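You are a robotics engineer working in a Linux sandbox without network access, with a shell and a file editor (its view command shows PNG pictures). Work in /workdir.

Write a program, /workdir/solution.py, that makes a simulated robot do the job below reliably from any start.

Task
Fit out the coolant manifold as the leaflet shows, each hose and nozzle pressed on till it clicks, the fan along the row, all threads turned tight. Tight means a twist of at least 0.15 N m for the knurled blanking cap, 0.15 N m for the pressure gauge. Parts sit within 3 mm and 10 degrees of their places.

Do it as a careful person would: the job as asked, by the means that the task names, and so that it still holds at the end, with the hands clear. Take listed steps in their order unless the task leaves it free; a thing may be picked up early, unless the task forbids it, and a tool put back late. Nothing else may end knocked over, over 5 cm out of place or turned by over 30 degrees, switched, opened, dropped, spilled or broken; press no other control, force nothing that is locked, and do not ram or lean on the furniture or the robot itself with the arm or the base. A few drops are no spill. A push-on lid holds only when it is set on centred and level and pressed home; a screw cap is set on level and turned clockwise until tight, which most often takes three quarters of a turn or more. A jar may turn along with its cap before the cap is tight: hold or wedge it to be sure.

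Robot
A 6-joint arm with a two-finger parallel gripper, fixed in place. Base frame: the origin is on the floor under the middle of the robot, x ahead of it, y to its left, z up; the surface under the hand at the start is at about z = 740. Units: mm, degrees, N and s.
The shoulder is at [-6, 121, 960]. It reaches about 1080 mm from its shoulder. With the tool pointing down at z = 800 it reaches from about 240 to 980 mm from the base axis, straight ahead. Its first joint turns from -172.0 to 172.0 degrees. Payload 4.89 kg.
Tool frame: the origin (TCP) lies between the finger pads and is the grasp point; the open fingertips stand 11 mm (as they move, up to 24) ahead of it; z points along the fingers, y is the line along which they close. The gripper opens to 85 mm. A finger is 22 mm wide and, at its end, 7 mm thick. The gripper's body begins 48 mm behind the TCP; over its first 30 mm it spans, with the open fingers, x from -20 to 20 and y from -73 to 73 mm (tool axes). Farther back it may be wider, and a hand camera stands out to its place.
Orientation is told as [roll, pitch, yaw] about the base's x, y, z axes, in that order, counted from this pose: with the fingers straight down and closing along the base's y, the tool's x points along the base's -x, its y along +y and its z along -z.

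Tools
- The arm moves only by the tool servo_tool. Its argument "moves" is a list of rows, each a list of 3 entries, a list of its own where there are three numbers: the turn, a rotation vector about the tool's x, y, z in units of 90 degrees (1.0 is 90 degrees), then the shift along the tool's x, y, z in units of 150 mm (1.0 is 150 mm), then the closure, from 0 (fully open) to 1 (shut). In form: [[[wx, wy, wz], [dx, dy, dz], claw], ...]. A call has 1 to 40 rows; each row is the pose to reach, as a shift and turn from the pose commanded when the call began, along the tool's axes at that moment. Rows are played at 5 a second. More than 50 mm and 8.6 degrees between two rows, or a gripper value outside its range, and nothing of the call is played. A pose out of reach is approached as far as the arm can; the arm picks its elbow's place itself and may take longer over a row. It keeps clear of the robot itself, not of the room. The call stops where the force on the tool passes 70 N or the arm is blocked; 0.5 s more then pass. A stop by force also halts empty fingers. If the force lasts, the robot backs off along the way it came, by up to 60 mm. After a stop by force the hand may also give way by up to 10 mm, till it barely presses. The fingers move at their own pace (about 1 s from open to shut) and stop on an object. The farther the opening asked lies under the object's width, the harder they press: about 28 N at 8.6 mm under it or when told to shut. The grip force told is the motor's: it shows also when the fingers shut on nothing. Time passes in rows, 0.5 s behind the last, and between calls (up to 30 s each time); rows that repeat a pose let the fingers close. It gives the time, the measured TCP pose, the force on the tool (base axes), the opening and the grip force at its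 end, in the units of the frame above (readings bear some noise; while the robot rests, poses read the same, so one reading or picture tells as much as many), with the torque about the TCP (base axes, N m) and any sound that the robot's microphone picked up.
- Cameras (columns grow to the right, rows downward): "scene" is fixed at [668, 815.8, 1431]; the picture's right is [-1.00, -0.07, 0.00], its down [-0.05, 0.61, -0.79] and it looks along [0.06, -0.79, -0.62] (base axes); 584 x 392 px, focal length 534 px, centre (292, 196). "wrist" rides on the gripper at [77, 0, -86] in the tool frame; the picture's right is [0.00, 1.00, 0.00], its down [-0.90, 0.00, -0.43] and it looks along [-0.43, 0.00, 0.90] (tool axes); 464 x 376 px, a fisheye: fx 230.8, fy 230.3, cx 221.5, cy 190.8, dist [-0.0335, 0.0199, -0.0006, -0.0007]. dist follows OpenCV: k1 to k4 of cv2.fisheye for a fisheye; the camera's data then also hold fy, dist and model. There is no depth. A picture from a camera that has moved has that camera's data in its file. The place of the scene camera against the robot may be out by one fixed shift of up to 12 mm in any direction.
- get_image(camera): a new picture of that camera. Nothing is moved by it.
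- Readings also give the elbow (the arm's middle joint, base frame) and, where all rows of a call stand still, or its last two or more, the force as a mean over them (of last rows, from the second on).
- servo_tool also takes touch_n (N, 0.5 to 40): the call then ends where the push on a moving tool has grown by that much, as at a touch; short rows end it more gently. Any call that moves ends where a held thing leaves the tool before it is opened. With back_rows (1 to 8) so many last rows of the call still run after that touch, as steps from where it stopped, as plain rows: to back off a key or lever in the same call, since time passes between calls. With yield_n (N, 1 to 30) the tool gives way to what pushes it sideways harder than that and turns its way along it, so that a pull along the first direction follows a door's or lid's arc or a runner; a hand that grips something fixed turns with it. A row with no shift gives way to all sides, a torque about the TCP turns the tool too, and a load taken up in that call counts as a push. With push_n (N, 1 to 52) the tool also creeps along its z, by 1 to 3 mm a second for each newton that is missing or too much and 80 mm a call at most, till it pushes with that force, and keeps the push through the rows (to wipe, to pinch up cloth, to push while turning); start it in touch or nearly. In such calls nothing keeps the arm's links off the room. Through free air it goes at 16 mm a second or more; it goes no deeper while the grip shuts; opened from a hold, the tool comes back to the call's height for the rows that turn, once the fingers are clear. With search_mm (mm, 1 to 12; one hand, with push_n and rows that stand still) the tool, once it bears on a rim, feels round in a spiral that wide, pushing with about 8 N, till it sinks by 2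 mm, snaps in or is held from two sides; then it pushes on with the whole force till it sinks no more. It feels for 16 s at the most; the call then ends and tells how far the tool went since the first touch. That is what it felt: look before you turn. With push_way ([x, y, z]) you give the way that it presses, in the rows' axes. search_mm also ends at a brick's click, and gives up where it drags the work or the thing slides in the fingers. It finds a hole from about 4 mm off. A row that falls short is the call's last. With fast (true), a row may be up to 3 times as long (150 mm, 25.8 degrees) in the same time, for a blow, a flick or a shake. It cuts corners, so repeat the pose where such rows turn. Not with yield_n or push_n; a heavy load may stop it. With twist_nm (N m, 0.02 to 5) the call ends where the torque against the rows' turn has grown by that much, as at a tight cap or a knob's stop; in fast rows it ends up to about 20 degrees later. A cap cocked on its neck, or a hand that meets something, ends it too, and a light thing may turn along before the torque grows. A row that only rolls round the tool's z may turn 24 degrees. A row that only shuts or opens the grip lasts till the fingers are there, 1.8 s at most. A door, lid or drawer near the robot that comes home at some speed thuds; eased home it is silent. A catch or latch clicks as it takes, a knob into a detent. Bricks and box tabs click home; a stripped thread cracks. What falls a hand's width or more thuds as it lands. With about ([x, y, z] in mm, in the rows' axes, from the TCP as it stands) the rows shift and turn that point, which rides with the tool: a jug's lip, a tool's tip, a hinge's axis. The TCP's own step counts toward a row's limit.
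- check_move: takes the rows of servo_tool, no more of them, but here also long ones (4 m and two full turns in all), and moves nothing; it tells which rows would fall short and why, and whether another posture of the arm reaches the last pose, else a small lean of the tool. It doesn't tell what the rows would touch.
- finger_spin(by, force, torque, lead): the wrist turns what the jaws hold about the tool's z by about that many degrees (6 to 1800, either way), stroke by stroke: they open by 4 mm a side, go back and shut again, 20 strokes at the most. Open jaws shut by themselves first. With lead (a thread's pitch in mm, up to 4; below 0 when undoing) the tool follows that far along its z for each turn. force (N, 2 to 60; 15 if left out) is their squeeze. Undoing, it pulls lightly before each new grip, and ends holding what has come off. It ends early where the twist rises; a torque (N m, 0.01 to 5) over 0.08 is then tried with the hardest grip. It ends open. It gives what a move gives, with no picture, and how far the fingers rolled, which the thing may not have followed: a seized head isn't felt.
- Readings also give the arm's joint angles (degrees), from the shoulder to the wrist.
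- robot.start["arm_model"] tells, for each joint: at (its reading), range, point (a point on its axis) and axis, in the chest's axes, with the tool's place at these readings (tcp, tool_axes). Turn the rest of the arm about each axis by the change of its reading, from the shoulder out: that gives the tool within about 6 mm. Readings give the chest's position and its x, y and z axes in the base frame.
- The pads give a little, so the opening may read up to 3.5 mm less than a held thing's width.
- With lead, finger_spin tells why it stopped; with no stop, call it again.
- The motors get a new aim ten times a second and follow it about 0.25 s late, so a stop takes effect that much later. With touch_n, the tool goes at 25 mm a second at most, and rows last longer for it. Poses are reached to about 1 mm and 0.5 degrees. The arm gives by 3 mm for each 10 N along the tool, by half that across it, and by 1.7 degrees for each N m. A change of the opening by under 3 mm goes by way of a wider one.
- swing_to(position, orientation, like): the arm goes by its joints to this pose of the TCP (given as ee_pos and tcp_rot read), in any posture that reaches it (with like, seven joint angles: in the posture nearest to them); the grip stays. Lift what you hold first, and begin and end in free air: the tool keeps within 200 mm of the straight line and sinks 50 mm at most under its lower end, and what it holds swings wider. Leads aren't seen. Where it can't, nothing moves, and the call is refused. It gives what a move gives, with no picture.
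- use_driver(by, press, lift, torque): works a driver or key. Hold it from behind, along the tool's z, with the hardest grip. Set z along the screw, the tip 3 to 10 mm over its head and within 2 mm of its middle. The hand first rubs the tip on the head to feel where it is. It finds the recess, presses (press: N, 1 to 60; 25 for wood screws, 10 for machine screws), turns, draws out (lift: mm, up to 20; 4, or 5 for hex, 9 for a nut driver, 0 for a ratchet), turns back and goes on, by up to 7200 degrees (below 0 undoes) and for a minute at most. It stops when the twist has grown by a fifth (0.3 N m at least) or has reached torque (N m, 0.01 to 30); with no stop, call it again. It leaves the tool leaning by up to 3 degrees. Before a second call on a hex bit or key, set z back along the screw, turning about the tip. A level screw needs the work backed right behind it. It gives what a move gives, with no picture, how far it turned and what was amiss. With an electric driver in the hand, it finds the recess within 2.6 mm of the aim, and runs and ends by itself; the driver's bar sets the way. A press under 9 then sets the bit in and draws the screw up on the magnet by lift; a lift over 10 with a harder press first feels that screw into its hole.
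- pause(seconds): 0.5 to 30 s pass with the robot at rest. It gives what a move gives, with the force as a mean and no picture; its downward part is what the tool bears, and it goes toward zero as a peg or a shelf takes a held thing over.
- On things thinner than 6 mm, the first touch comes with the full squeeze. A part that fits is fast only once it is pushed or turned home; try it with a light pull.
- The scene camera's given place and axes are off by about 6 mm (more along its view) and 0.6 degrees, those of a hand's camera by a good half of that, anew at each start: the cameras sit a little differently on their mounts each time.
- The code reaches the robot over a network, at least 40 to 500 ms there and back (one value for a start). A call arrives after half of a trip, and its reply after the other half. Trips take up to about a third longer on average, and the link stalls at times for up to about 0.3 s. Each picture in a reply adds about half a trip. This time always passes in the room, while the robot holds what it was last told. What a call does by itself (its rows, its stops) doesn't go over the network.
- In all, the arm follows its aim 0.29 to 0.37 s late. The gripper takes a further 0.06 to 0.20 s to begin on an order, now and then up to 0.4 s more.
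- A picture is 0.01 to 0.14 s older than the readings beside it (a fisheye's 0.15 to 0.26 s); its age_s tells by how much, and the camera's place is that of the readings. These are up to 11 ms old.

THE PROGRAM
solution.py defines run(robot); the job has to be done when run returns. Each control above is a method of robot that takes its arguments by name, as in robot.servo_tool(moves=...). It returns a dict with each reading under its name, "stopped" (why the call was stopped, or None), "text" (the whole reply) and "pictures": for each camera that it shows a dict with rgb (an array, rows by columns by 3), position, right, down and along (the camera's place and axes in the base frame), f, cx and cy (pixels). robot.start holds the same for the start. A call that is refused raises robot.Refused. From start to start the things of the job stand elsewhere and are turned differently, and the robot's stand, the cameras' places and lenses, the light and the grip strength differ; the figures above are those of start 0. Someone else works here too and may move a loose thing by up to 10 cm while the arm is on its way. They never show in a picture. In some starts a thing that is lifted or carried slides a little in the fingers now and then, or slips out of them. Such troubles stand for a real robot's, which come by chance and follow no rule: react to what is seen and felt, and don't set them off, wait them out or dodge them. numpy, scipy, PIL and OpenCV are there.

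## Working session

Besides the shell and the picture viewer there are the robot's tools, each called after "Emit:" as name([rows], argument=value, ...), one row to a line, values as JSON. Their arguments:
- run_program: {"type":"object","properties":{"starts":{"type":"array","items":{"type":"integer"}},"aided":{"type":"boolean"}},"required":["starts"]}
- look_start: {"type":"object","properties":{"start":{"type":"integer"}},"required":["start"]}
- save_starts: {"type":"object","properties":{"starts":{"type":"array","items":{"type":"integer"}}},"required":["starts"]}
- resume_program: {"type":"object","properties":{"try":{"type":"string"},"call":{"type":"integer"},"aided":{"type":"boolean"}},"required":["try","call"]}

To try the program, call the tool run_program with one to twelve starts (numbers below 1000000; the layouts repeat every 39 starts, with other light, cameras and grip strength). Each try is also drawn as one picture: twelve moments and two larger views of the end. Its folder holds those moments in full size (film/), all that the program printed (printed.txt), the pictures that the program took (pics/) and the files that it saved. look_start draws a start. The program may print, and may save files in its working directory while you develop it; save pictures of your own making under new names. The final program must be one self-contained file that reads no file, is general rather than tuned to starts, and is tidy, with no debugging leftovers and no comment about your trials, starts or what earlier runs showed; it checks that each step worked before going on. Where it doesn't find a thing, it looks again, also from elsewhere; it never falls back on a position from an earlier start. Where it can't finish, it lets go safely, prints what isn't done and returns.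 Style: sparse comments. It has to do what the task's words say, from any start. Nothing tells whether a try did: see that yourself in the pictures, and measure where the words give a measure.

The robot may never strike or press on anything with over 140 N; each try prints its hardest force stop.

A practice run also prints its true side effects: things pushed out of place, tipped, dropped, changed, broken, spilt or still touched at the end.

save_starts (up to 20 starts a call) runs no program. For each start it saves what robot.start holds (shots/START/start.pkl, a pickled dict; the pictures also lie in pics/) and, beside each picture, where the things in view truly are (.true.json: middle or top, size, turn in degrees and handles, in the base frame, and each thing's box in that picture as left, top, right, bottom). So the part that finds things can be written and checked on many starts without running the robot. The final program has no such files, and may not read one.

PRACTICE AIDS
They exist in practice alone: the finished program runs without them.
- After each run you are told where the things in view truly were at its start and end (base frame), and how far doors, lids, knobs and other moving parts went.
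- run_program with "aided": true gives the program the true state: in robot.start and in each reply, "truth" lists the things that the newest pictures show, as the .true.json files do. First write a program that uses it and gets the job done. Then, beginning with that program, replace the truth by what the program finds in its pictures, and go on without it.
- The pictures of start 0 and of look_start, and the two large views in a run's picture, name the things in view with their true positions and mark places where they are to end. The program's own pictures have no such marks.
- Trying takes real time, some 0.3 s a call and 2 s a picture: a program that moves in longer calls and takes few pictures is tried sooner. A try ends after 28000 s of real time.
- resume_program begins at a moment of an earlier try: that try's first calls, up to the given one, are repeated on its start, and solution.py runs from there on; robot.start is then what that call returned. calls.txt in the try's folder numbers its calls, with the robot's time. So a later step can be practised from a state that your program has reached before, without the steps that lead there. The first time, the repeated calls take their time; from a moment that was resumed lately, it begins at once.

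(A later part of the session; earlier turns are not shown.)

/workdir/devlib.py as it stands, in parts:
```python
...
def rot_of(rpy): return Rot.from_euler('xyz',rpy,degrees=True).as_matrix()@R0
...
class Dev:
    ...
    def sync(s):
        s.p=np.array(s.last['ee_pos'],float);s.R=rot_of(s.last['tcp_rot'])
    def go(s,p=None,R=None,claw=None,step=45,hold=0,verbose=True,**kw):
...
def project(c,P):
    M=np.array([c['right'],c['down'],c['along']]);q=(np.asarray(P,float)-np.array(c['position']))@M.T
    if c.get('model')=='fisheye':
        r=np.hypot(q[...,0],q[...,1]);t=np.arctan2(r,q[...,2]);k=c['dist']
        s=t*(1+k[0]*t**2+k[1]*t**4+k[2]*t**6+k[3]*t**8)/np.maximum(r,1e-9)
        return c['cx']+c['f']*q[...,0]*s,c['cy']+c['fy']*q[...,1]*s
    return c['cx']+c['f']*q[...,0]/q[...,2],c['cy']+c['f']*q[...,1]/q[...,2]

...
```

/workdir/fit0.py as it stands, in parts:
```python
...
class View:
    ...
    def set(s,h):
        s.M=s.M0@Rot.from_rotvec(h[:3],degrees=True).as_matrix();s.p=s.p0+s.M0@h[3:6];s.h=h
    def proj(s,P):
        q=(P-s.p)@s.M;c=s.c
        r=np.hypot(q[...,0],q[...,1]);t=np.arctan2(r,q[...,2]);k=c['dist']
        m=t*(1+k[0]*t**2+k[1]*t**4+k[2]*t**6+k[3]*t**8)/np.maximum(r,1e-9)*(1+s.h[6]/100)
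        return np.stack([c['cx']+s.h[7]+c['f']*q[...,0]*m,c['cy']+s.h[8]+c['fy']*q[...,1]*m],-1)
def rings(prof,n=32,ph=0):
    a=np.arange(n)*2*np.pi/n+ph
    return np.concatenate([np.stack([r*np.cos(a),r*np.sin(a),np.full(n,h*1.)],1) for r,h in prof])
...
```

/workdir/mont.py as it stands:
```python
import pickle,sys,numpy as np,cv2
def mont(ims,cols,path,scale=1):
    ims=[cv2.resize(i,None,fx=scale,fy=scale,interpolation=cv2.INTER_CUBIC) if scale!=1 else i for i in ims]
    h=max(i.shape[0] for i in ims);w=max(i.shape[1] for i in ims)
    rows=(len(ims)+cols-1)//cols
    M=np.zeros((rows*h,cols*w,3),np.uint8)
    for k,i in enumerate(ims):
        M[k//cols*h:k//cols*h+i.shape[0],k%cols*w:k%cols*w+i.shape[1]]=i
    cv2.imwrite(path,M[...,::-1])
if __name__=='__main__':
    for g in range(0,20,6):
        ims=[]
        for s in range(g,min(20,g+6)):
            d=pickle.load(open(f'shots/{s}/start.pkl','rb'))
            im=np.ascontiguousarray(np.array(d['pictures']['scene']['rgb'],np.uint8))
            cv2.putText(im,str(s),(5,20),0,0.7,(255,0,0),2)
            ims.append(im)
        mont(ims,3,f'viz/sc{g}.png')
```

```bash
cd /workdir; cat > body.py <<'E'
def run(robot):
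    d=Dev(robot)
    T={}
    for t in robot.start['truth']:T.setdefault(t['name'].split()[0],[]).append(t)
    def snap(name,cam='wrist'):
        o=dict(robot.get_image(camera=cam));o['ee_pos']=d.last['ee_pos'];o['tcp_rot']=d.last['tcp_rot'];o['w']=d.last['gripper_width'];pickle.dump(o,open(name+'.pkl','wb'));return o
    def show(tag):
        o=d.last;print(tag,o['clock'],np.round(o['ee_pos']-d.p,1),np.round(Rot.from_matrix(rot_of(o['tcp_rot'])@d.R.T).as_rotvec(degrees=True),1))
    d.go([660,480,1100],rot_of([0,0,0]),hold=2,verbose=False);snap('g0','scene');snap('w85')
    for w in (50,25,0):
        d.go(claw=1-w/85,verbose=False);snap(f'w{w}')
    d.go(R=rot_of([0,0,90]),claw=0,hold=2,verbose=False);snap('g1','scene')
    d.go(claw=1-25/85,verbose=False);snap('g2','scene')
    d.go([600,0,950],rot_of([0,0,0]),verbose=False)
    rng=np.random.default_rng(0)
    for k in range(6):
        p=np.array([rng.uniform(650,850),rng.uniform(-250,100),900]);R=rot_of([0,0,rng.uniform(-80,80)])
        d.go(p,R,hold=2,verbose=False);show('far')
        d.go(hold=4,verbose=False);show('  hold')
        if k%2:
            for i in range(3):
                e=p-d.last['ee_pos'];d.go(d.p+e,hold=1,verbose=False);print('  corr',np.round(d.last['ee_pos']-p,1))
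            d.go(p,verbose=False)
        d.go(p-[0,0,30],step=8,hold=1,verbose=False);show('  down 8')
        d.go(p-[0,0,40],step=2,hold=1,verbose=False);show('  down 2')
        d.go(p,verbose=False)
    M=np.array([790,10,766])
    def pick(t,tip,yaw,w):
        c=t['centre'];R=rot_of([0,0,yaw]);z=t['foot_top_z'][0]+tip+24
        d.go([c[0],c[1],930],R,claw=1-(w+25)/85,verbose=False)
        d.go([c[0],c[1],z+10],verbose=False)
        d.go([c[0],c[1],z],step=2,hold=1,verbose=False)
        d.go(claw=1)
        d.go([c[0],c[1],930],verbose=False)
    def press(t,tip,P,off,mode,yaw=0):
        print('==',t['name'],off,mode)
        pick(t,tip,yaw,24)
        d.go([P[0],P[1],930],rot_of([0,0,90]),verbose=False);P=P+off
        d.go([P[0],P[1],P[2]+tip+24+30],verbose=False)
        d.go([P[0],P[1],P[2]+tip+24+16],step=2,hold=1,verbose=False);snap(t['name'][:4])
        if mode=='touch':
            d.go([P[0],P[1],P[2]+tip+24-16],step=1.5,touch_n=20)
        else:
            d.go([P[0],P[1],P[2]+tip+24-3],step=1.5,touch_n=3)
            d.go(hold=8,push_n=20,**({'search_mm':4} if mode=='search' else {}))
        d.sync()
        d.go(hold=2)
        d.go(d.p+[0,0,10],step=1,touch_n=6)
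        d.sync()
        d.go(claw=.5,verbose=False);o=robot.get_image(camera='wrist');print([(t['name'],t['centre'],t['yaw'],t['tilt'],t['foot_top_z']) for t in o['truth'] if t['centre'][2]>780 and t['name']!='leaflet'])
        d.go([P[0],P[1],950],verbose=False)
    press(T['three-link'][0],15,M+[30,81,8],[2,0,0],'touch')
    press(T['five-link'][0],30,M+[30,27,8],[0,3,0],'search')
    press(T['two-link'][0],3,M+[30,-27,8],[0,2,0],'push')
    press(T['four-link'][0],15,M+[30,-81,8],[3,0,0],'push')
    press(T['wide'][0],2,M+[30,81,8+48],[0,2,0],'search')
    press(T['fine'][0],2,M+[30,-27,8+32],[0,0,0],'push')
    press(T['bell'][0],2,M+[30,-81,8+64],[2,0,0],'push')
E
cat devlib.py body.py > solution.py
cat > pr.sh <<'E'
sed -e 's/ft_torque/tq/; s/gripper_width/w/; s/grip_force/gf/; s/| force: [^|]*| mean force/| mf/; s/tcp_rot/rot/; s/ee_pos: //; s/clock: //; s/ || .*//; s/the force on the tool changed.*got/TOUCH/' $1/printed.txt
E
```

```text
(no output)
```

Emit:
run_program(starts=[0], aided=true)

```text
start 0: the program ran to its end; ended at 277 s after 167 calls; force stops 0; side effects: none; picture: runs/009_start0/film.png
truly, at the start (base frame, mm): three-link hose middle [919.0, 86.0, 770.0], turned -97.0 degrees; wide nozzle middle [661.0, 20.0, 755.0], turned -51.0 degrees; five-link hose middle [785.0, 219.0, 798.0], turned -112.0 degrees; fan nozzle middle [982.0, -47.0, 760.0], turned -7.0 degrees; two-link hose middle [874.0, 353.0, 762.0], turned 68.0 degrees; fine nozzle middle [915.0, -102.0, 762.0], turned -5.0 degrees; four-link hose middle [625.0, 119.0, 778.0], turned -140.0 degrees; bell nozzle middle [908.0, -192.0, 756.0], turned -160.0 degrees; knurled blanking cap middle [694.0, -39.0, 747.0], turned 149.0 degrees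; knurled blanking cap middle [620.0, -195.0, 747.0], turned 155.0 degrees; pressure gauge middle [718.0, -154.0, 754.0], turned -107.0 degrees; hose holder middle [769.0, 258.0, 751.0], turned -112.0 degrees
truly, at the end (base frame, mm): three-link hose middle [820.0, 91.0, 804.0], turned -8.0 degrees; wide nozzle middle [820.0, 91.0, 838.0], turned 41.0 degrees; five-link hose middle [820.0, 37.0, 820.0], turned -22.0 degrees; fan nozzle middle [982.0, -47.0, 760.0], turned -7.0 degrees; two-link hose middle [820.0, -17.0, 796.0], turned 159.0 degrees; fine nozzle middle [923.0, -104.0, 762.0], turned 16.0 degrees; four-link hose middle [903.0, -93.0, 751.0], turned -34.0 degrees; bell nozzle middle [820.0, -71.0, 790.0], turned -74.0 degrees; knurled blanking cap middle [694.0, -39.0, 747.0], turned 149.0 degrees; knurled blanking cap middle [620.0, -195.0, 747.0], turned 155.0 degrees; pressure gauge middle [718.0, -154.0, 754.0], turned -107.0 degrees; leaflet middle [1176.0, -89.0, 873.0], turned -97.0 degrees; hose holder middle [769.0, 258.0, 751.0], turned -112.0 degrees
sh_n': 20} -> clock: 242.0 | ee_pos: [821.1, -17.0, 841.9] | tcp_rot: [-0.5, 0.1, 89.9] | force: [-6.2, 0.5, 21.7] | mean force: [-4.7, 0.68, 17.87] | ft_torque: [0.03, 0.14, -0.01] | gripper_width: 0.0 | grip_force: 18.3 || None
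GO [821.1 -17.  841.9] [-0.5  0.1 89.9] {} -> clock: 243.3 | ee_pos: [821.2, -17.0, 841.9] | tcp_rot: [-0.6, 0.1, 89.9] | force: [-5.6, 0.5, 21.8] | mean force: [-5.34, 0.87, 21.17] | ft_torque: [0.01, 0.17, -0.01] | gripper_width: 0.0 | grip_force: 18.3 || None
GO [821.1 -17.  851.9] [-0.5  0.1 89.9] {'touch_n': 6} -> clock: 246.0 | ee_pos: [821.6, -17.1, 842.1] | tcp_rot: [-0.4, 0.0, 89.9] | force: [-0.2, 0.5, 2.4] | ft_torque: [0.01, 0.04, -0.02] | gripper_width: 0.0 | grip_force: 20.1 || None
[('three-link hose', [820.0, 91.0, 804.0], -8.0, 0, [774.0, 834.0]), ('five-link hose', [820.0, 37.0, 820.0], -22.0, 0, [774.0, 866.0]), ('two-link hose', [820.0, -17.0, 796.0], 159.0, 0, [774.0, 818.0])]
== bell nozzle [2, 0, 0] push
GO [ 908. -192.  766.] [0. 0. 0.] {} -> clock: 256.9 | ee_pos: [908.0, -191.9, 765.9] | tcp_rot: [0.0, 0.1, 0.2] | force: [0.0, 0.2, 0.3] | mean force: [-0.07, -0.05, 0.23] | ft_torque: [0.01, 0.0, -0.01] | gripper_width: 30.7 | grip_force: 28.1 || None
GO [822. -71. 861.] [ 0.  0. 90.] {'touch_n': 3} -> clock: 268.0 | ee_pos: [821.5, -70.6, 860.7] | tcp_rot: [0.0, 0.1, 90.1] | force: [-1.0, -0.8, 0.1] | ft_torque: [-0.03, -0.04, 0.02] | gripper_width: 30.7 | grip_force: 27.7 || None
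GO [822. -71. 861.] [ 0.  0. 90.] {'push_n': 20} -> clock: 270.5 | ee_pos: [821.8, -70.9, 808.8] | tcp_rot: [0.1, 0.2, 90.1] | force: [-2.0, -0.2, 4.4] | mean force: [-0.15, -0.08, 0.49] | ft_torque: [-0.01, 0.12, 0.01] | gripper_width: 30.7 | grip_force: 27.7 || None
GO [821.8 -70.9 808.8] [ 0.1  0.2 90.1] {} -> clock: 271.8 | ee_pos: [821.6, -71.1, 808.4] | tcp_rot: [0.1, 0.2, 90.1] | force: [-2.6, -0.5, 2.1] | mean force: [-3.22, -0.36, 2.97] | ft_torque: [-0.05, 0.07, -0.01] | gripper_width: 30.7 | grip_force: 27.8 || None
GO [821.8 -70.9 818.8] [ 0.1  0.2 90.1] {'touch_n': 6} -> clock: 274.7 | ee_pos: [822.3, -70.4, 816.3] | tcp_rot: [0.0, 0.1, 90.1] | force: [-0.3, 0.1, -0.7] | ft_torque: [-0.03, 0.01, 0.01] | gripper_width: 30.7 | grip_force: 27.8 || None
[('three-link hose', [820.0, 91.0, 804.0], -8.0, 0, [774.0, 834.0]), ('five-link hose', [820.0, 37.0, 820.0], -22.0, 0, [774.0, 866.0]), ('two-link hose', [820.0, -17.0, 796.0], 159.0, 0, [774.0, 818.0]), ('bell nozzle', [820.0, -71.0, 790.0], -74.0, 0, [774.0, 807.0])]
```

```bash
cd /workdir; sh pr.sh runs/009_start0 | head -72 | cut -c1-330 | awk 'NR<=33{printf "%s ;", $0; if(NR%4==0)print ""; next}{print}' | sed 's/  */ /g'
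```

```text
far 18.9 [ 0.4 -0.9 0. ] [-0.1 0.2 0.2] ; hold 20.6 [ 0.4 -0.8 0.1] [-0.1 0.2 0.2] ; down 8 22.2 [-0.4 -0.1 -0.5] [-0.1 0.2 0.2] ; down 2 24.1 [ 0.1 -0.2 -0.4] [-0.1 0.2 0.2] ;
far 29.7 [-0.9 0.2 0. ] [-0.1 0. 0.1] ; hold 31.4 [-0.9 0.2 0. ] [-0.1 0. -0. ] ; corr [0.2 0.1 0. ] ; corr [0.2 0.1 0.1] ;
 corr [0.2 0.1 0.1] ; down 8 37.3 [-0.1 -0. 0.4] [-0.1 0. -0. ] ; down 2 39.2 [ 0.1 0.7 -0.2] [-0.1 0. -0. ] ;far 42.8 [-0.1 -0.3 0. ] [-0. 0.2 -0.1] ;
 hold 44.5 [-0.1 -0.3 0. ] [-0. 0.2 0. ] ; down 8 46.2 [-1.3 0.7 -0.5] [-0. 0.2 0. ] ; down 2 48.1 [-0.2 0.5 0.2] [-0. 0.2 0. ] ;far 52.3 [-0.6 0.2 0.5] [-0.1 -0. 0.1] ;
 hold 54.0 [-0.5 0.1 0.5] [-0.1 -0. 0.1] ; corr [ 0.4 0.3 -0.8] ; corr [ 0.5 -0.9 -0.7] ; corr [0.3 1.5 0.1] ;
 down 8 59.9 [-0.1 0.1 -1.4] [-0.1 -0. 0.1] ; down 2 61.8 [0.1 0.3 0. ] [-0.1 -0. 0.1] ;far 66.8 [-0.6 -0.9 -0.8] [-0.1 0. 0.2] ; hold 68.5 [-0.6 -0.8 -0.9] [-0.1 0. 0.2] ;
 down 8 70.2 [ 0.2 0.5 -0.8] [-0.1 0. 0.2] ; down 2 72.1 [ 0.2 0.4 -0.2] [-0.1 0. 0.2] ;far 75.7 [-3.2 0.2 0.4] [ 0.2 -0.2 -0.1] ; hold 77.4 [-3.2 -0. 0.3] [ 0.2 -0.2 -0.1] ;
 corr [ 1. -0.9 0.3] ; corr [ 1. 0.1 -0.8] ; corr [ 1. -0. -0.8] ; down 8 83.3 [-0.3 0.2 0.5] [ 0.2 -0.2 -0.1] ;
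 down 2 85.2 [ 0.2 0.2 -0.1] [ 0.2 -0.2 -0.1] ;== three-link hose [2, 0, 0] touch
GO [919. 86. 779.] [0. 0. 0.] {} -> 93.0 | [918.3, 85.3, 779.1] | rot: [-0.2, 0.1, -0.1] | mf: [0.2, -0.15, -0.09] | tq: [-0.03, 0.01, 0.0] | w: 22.4 | gf: 27.7
GO [822. 91. 797.] [ 0. 0. 90.] {'touch_n': 20} -> 105.3 | [820.1, 90.4, 813.1] | rot: [0.2, 0.1, 90.1] | force: [-5.1, -0.5, 1.8] | tq: [-0.03, 0.05, 0.05] | w: 22.4 | gf: 27.0 | heard: snap | stopped in row 18: TOUCH
GO [820.1 90.4 813.1] [ 0.2 0.1 90.1] {} -> 106.6 | [820.2, 90.4, 813.1] | rot: [0.2, 0.1, 90.1] | mf: [-7.21, -0.83, 2.93] | tq: [-0.04, 0.02, 0.03] | w: 22.4 | gf: 27.7
GO [820.1 90.4 823.1] [ 0.2 0.1 90.1] {'touch_n': 6} -> 108.3 | [820.1, 90.4, 813.1] | rot: [0.1, 0.1, 90.1] | force: [-2.8, -1.4, -0.4] | tq: [-0.06, 0.03, 0.07] | w: 22.4 | gf: 27.6 | stopped in row 6: TOUCH
[('three-link hose', [820.0, 91.0, 804.0], -8.0, 0, [774.0, 834.0]), ('five-link hose', [785.0, 219.0, 798.0], -112.0, 0, [752.0, 844.0])]
== five-link hose [0, 3, 0] search
GO [785. 219. 806.] [0. 0. 0.] {} -> 119.6 | [786.5, 220.1, 806.2] | rot: [0.1, 0.1, 0.2] | mf: [0.05, -0.15, -0.05] | tq: [0.04, -0.02, -0.02] | w: 22.5 | gf: 26.9
GO [820. 40. 825.] [ 0. 0. 90.] {'touch_n': 3} -> 129.6 | [821.4, 40.6, 838.6] | rot: [0.1, -0.1, 89.9] | force: [-0.1, 0.0, 0.1] | tq: [-0.05, -0.02, 0.02] | w: 22.5 | gf: 27.9 | stopped in row 7: TOUCH
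GO [821.4 40.6 838.6] [ 0.1 -0.1 89.9] {'push_n': 20, 'search_mm': 4} -> 132.6 | [820.0, 38.8, 828.1] | rot: [0.2, 0.3, 89.7] | mf: [-3.45, -1.4, 7.35] | tq: [0.03, 0.02, -0.03] | w: 22.5 | gf: 27.8 | the tool went since the first touch: [-1.7, -1.1, -9.5] | heard: snap | stopped in row 9: it sank and bears again, or is held fr
GO [820. 38.8 828.1] [ 0.2 0.3 89.7] {} -> 133.9 | [820.0, 38.9, 828.1] | rot: [0.1, 0.3, 89.7] | mf: [-0.03, 0.19, 0.27] | tq: [0.03, 0.03, -0.04] | w: 22.5 | gf: 28.1
GO [820. 38.8 838.1] [ 0.2 0.3 89.7] {'touch_n': 6} -> 135.6 | [820.0, 38.9, 828.1] | rot: [0.1, 0.3, 89.7] | force: [-1.6, 0.5, -0.8] | tq: [0.02, 0.03, -0.02] | w: 22.5 | gf: 27.2 | stopped in row 6: TOUCH
[('three-link hose', [820.0, 91.0, 804.0], -8.0, 0, [774.0, 834.0]), ('five-link hose', [820.0, 37.0, 820.0], -22.0, 0, [774.0, 866.0])]
== two-link hose [0, 2, 0] push
GO [874. 353. 767.] [0. 0. 0.] {} -> 146.3 | [873.8, 353.7, 766.6] | rot: [0.0, 0.1, 0.1] | mf: [-0.03, 0.2, -0.08] | tq: [-0.03, 0.0, -0.02] | w: 22.9 | gf: 28.0
GO [820. -15. 798.] [ 0. 0. 90.] {'touch_n': 3} -> 156.8 | [820.3, -15.7, 809.2] | rot: [0.0, 0.0, 90.0] | force: [0.0, -1.8, -0.4] | tq: [-0.02, 0.04, 0.01] | w: 22.9 | gf: 27.2 | stopped in row 8: TOUCH
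GO [820.3 -15.7 809.2] [ 0. 0. 90.] {'push_n': 20} -> 159.3 | [820.1, -17.2, 800.7] | rot: [0.1, 0.2, 89.8] | mf: [-7.38, -4.19, 13.77] | tq: [-0.06, 0.27, -0.07] | w: 22.9 | gf: 27.8 | heard: snap
GO [820.1 -17.2 800.7] [ 0.1 0.2 89.8] {} -> 160.6 | [820.1, -17.2, 800.7] | rot: [0.1, 0.2, 89.8] | mf: [-9.3, -4.43, 19.2] | tq: [-0.03, 0.25, -0.07] | w: 22.9 | gf: 28.2
GO [820.1 -17.2 810.7] [ 0.1 0.2 89.8] {'touch_n': 6} -> 163.6 | [820.1, -17.1, 800.6] | rot: [0.1, 0.4, 89.8] | force: [-1.1, -2.9, -1.0] | tq: [0.0, 0.0, -0.03] | w: 22.9 | gf: 27.3 | stopped in row 11: TOUCH
[('three-link hose', [820.0, 91.0, 804.0], -8.0, 0, [774.0, 834.0]), ('five-link hose', [820.0, 37.0, 820.0], -22.0, 0, [774.0, 866.0]), ('two-link hose', [820.0, -17.0, 796.0], 159.0, 0, [774.0, 818.0])]
== four-link hose [3, 0, 0] push
GO [625. 119. 779.] [0. 0. 0.] {} -> 174.5 | [625.1, 120.3, 780.9] | rot: [0.3, -0.1, 0.3] | mf: [-0.15, 0.09, 0.27] | tq: [0.02, -0.02, -0.02] | w: 22.1 | gf: 28.2
GO [823. -71. 810.] [ 0. 0. 90.] {'touch_n': 3} -> 183.9 | [824.3, -69.6, 827.2] | rot: [-0.2, -0.4, 90.1] | force: [1.0, 0.8, -0.3] | tq: [-0.02, -0.01, 0.02] | w: 22.1 | gf: 27.8 | stopped in row 4: TOUCH
GO [824.3 -69.6 827.2] [-0.2 -0.4 90.1] {'push_n': 20} -> 186.4 | [824.8, -69.8, 826.9] | rot: [-0.3, -0.2, 90.1] | mf: [-2.69, 0.88, 17.18] | tq: [-0.05, 0.26, 0.01] | w: 22.1 | gf: 28.2
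GO [824.8 -69.8 826.9] [-0.3 -0.2 90.1] {} -> 187.7 | [824.9, -69.8, 826.9] | rot: [-0.3, -0.2, 90.1] | mf: [-1.26, -0.25, 20.95] | tq: [-0.08, 0.29, 0.01] | w: 22.1 | gf: 28.6
GO [824.8 -69.8 836.9] [-0.3 -0.2 90.1] {'touch_n': 6} -> 190.6 | [824.7, -69.8, 827.0] | rot: [-0.2, -0.4, 90.1] | force: [0.2, -0.5, 3.3] | tq: [0.02, 0.0, -0.02] | w: 22.1 | gf: 27.4
[('three-link hose', [820.0, 91.0, 804.0], -8.0, 0, [774.0, 834.0]), ('five-link hose', [820.0, 37.0, 820.0], -22.0, 0, [774.0, 866.0]), ('two-link hose', [820.0, -17.0, 796.0], 159.0, 0, [774.0, 818.0]), ('four-link hose', [832.0, -67.0, 822.0], -50.0, 11, [781.0, 862.0])]
== wide nozzle [0, 2, 0] search
GO [661. 20. 766.] [0. 0. 0.] {} -> 201.3 | [659.9, 19.7, 766.7] | rot: [0.0, 0.0, 0.1] | mf: [0.2, 0.14, 0.01] | tq: [-0.01, -0.01, -0.01] | w: 23.6 | gf: 27.6
GO [820. 93. 845.] [ 0. 0. 90.] {'touch_n': 3} -> 211.1 | [819.9, 92.5, 858.5] | rot: [0.3, 0.2, 89.9] | force: [0.2, -1.7, 0.8] | tq: [-0.02, -0.04, 0.02] | w: 23.6 | gf: 27.6 | stopped in row 6: TOUCH
GO [819.9 92.5 858.5] [ 0.3 0.2 89.9] {'push_n': 20, 'search_mm': 4} -> 215.2 | [820.2, 90.1, 845.1] | rot: [0.3, -0.2, 89.7] | mf: [-0.65, -1.92, 10.53] | tq: [-0.02, 0.01, 0.02] | w: 23.6 | gf: 28.0 | the tool went since the first touch: [0.0, -2.1, -12.9] | heard: snap | stopped in row 9: it sank and bears again, or is held
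GO [820.2 90.1 845.1] [ 0.3 -0.2 89.7] {} -> 216.5 | [820.2, 90.1, 845.1] | rot: [0.3, -0.2, 89.7] | mf: [0.35, -0.04, -0.29] | tq: [0.01, 0.0, 0.0] | w: 23.6 | gf: 27.6
GO [820.2 90.1 855.1] [ 0.3 -0.2 89.7] {'touch_n': 6} -> 218.2 | [820.3, 90.1, 845.1] | rot: [0.3, -0.2, 89.8] | force: [-0.7, -0.8, -1.4] | tq: [-0.03, 0.03, -0.02] | w: 23.6 | gf: 27.8 | stopped in row 5: TOUCH
[('three-link hose', [820.0, 91.0, 804.0], -8.0, 0, [774.0, 834.0]), ('wide nozzle', [820.0, 91.0, 838.0], 41.0, 0, [822.0, 853.0]), ('five-link hose', [820.0, 37.0, 820.0], -22.0, 0, [774.0, 866.0]), ('two-link hose', [820.0, -17.0, 796.0], 159.0, 0, [774.0, 818.0])]
== fine nozzle [0, 0, 0] push
GO [ 915. -102. 766.] [0. 0. 0.] {} -> 229.5 | [916.0, -104.4, 775.7] | rot: [-0.6, -1.0, -0.1] | mf: [0.35, -2.38, 16.26] | tq: [-0.3, -0.1, 0.02] | w: 39.0 | gf: 18.5
GO [820. -17. 829.] [ 0. 0. 90.] {'touch_n': 3} -> 239.5 | [820.9, -16.9, 842.0] | rot: [-0.3, 0.0, 89.9] | force: [-0.5, -0.3, -0.4] | tq: [0.04, 0.01, 0.02] | w: 0.0 | gf: 20.0 | stopped in row 8: TOUCH
GO [820.9 -16.9 842. ] [-0.3 0. 89.9] {'push_n': 20} -> 242.0 | [821.1, -17.0, 841.9] | rot: [-0.5, 0.1, 89.9] | mf: [-4.7, 0.68, 17.87] | tq: [0.03, 0.14, -0.01] | w: 0.0 | gf: 18.3
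GO [821.1 -17. 841.9] [-0.5 0.1 89.9] {} -> 243.3 | [821.2, -17.0, 841.9] | rot: [-0.6, 0.1, 89.9] | mf: [-5.34, 0.87, 21.17] | tq: [0.01, 0.17, -0.01] | w: 0.0 | gf: 18.3
```

```bash
cd /workdir; python3 - <<'E'
from devlib import *
from mont import mont
L=lambda n:pickle.load(open(f'runs/009_start0/{n}.pkl','rb'))
ims=[]
for n in ('g0','g1','g2'):
    o=L(n);c=o['pictures']['scene'];im=np.ascontiguousarray(np.array(c['rgb'],np.uint8));u,v=project(c,o['ee_pos']);print(u,v)
    ims.append(im)
for n in ('w85','w50','w25','w0','thre','five','wide','two-'):
    ims.append(np.array(L(n)['pictures']['wrist']['rgb'],np.uint8))
mont(ims,4,'viz/a.png',.8)
E
```

```text
331.51562996453976 261.3316335233957
329.23369762815986 258.7657198454073
329.23369762815986 258.7657198454073
```

View /workdir/viz/a.png

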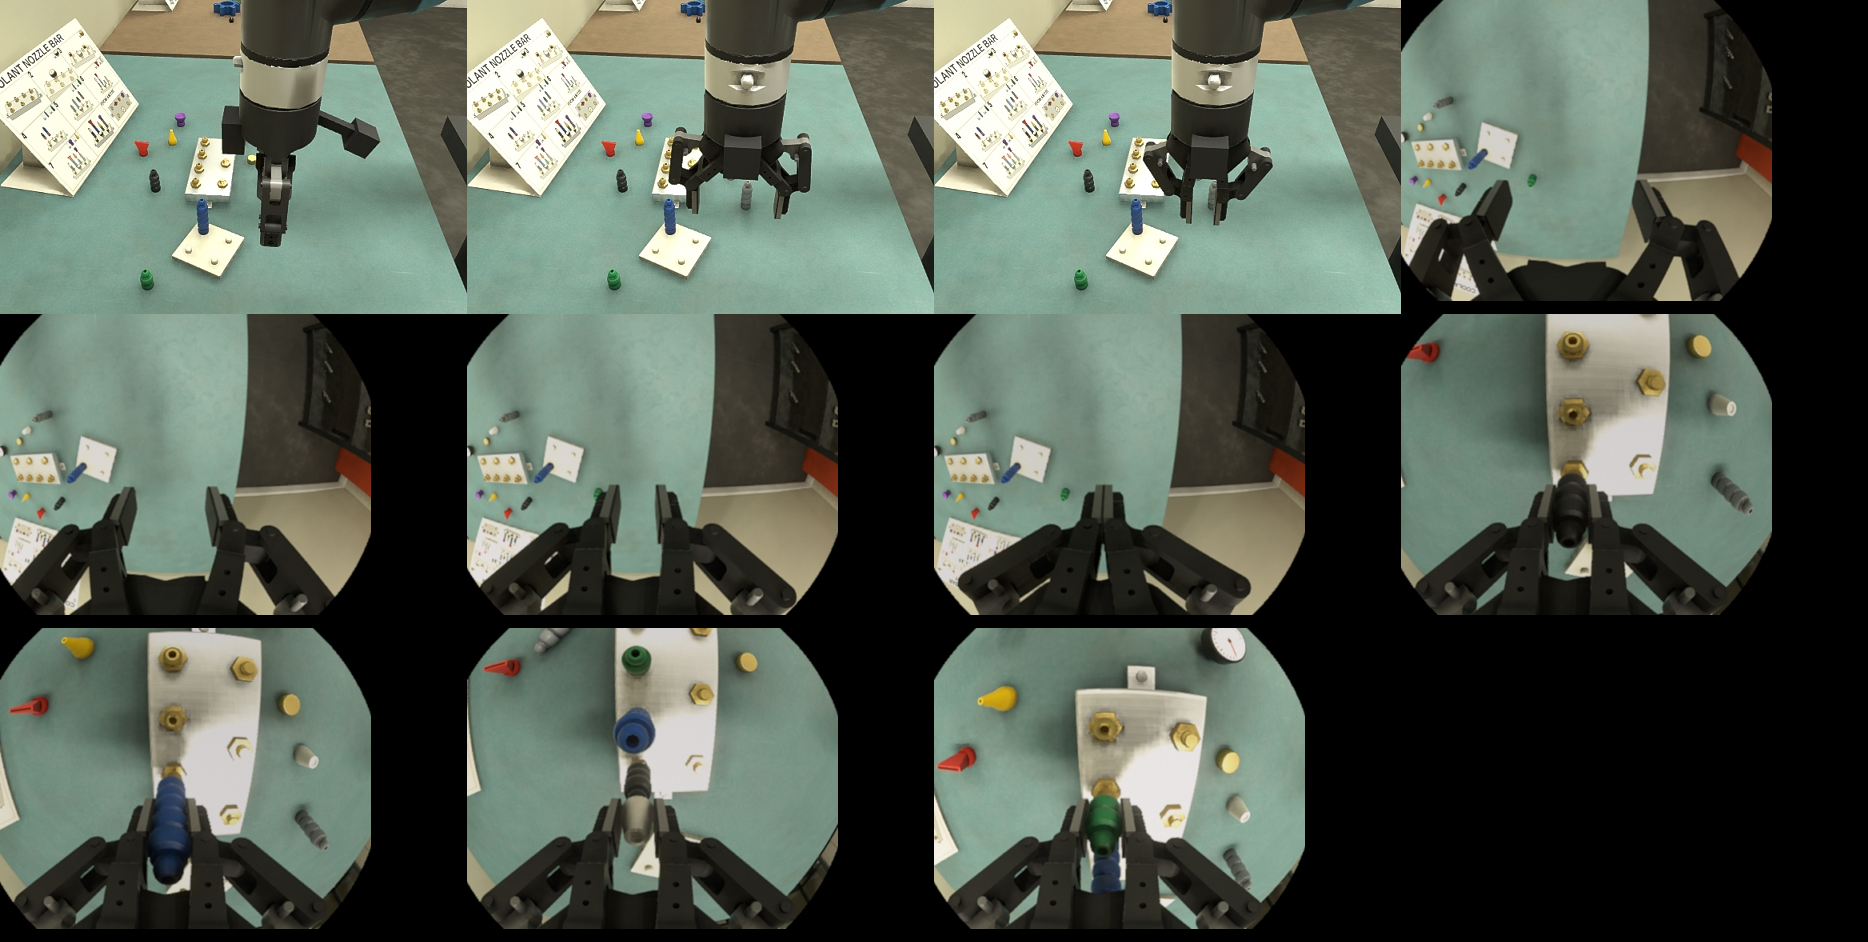

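```bash
cd /workdir; cat > grip.py <<'E'
def reach(w):
    return np.sqrt(56.8**2-(37.06-(85-w)/2)**2)-32
def slab(poly,half):
    return np.array([(x,y,z) for y,z in poly for x in(-half,half)],float)
def hand_pieces(w):
    y,t=w/2,reach(w)
    th=np.arctan2(43.04,37.06)-np.arctan2(t+32,37.06-(85-w)/2)
    ky,kz=30.6+31.8*np.cos(-.13-th),-83.4+31.8*np.sin(-.13-th)
    side=[slab([(y,t),(y+7,t),(y+7.5,t-38),(y,t-38)],11),
          slab([(y+6,t-14),(y+13,t-24),(y+14,t-40),(y+6,t-40)],8),
          slab([(y,t-36),(y+14,t-36),(y+31,t-47),(y+31,t-57),(y,t-52)],14),
          slab([(y+1,t-48),(y+13,t-42),(20,-78),(6,-76)],19.5),
          slab([(y+20,t-48),(y+31,t-49),(ky+7,kz),(ky+3,kz-7),(30,-90),(30,-76)],14)]
    body=[slab([(-30,-48),(30,-48),(38,-78),(-38,-78)],20),
          rings([(30,-62),(38,-80),(38,-140)],12),rings([(41,-140),(41,-200)],12),
          slab([(-17,-62),(17,-62),(17,-102),(-17,-102)],11)-[41,0,0],
          Rot.from_euler('y',-25.5,degrees=True).apply(slab([(-14,0),(14,0),(14,-28),(-14,-28)],14))+[77,0,-86],
          slab([(-5,-100),(5,-100),(5,-114),(-5,-114)],22)+[56,0,0]]
    return side+[p*[1,-1,1] for p in side]+body
E
cat > t.py <<'E'
from fit0 import *
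exec(open('grip.py').read())
L=lambda n:pickle.load(open(f'runs/009_start0/{n}.pkl','rb'))
from scipy.spatial import ConvexHull
ims=[]
def outline(im,uv):
    cv2.polylines(im,[cv2.convexHull(uv.astype('f4')).astype(int)],True,(255,255,0),1)
for n in ('g0','g1','g2'):
    o=L(n);c=o['pictures']['scene'];im=cv2.resize((255*(np.array(c['rgb'])/255)**.6).astype(np.uint8),None,fx=2,fy=2)
    for P in hand_pieces(o['w']):
        outline(im,2*np.stack(project(c,P@rot_of(o['tcp_rot']).T+o['ee_pos']+[-7,0,0]),1))
    ims.append(im[80:680,400:1000])
for n in ('w85','w25','five'):
    o=L(n);v=View(o);v.p0=o['ee_pos']+rot_of(o['tcp_rot'])@[77,0,-86];v.set(np.array([-.12,0,.18,5.3,1.74,.16,0,0,0]))
    im=cv2.resize((255*(v.im/255)**.5).astype(np.uint8),None,fx=2,fy=2)
    for P in hand_pieces(o['w'])[:11]:
        outline(im,2*v.proj(P@rot_of(o['tcp_rot']).T+o['ee_pos']))
    ims.append(im[380:,130:730])
mont(ims,3,'viz/a.png')
E
python3 t.py
```

```text
(no output)
```

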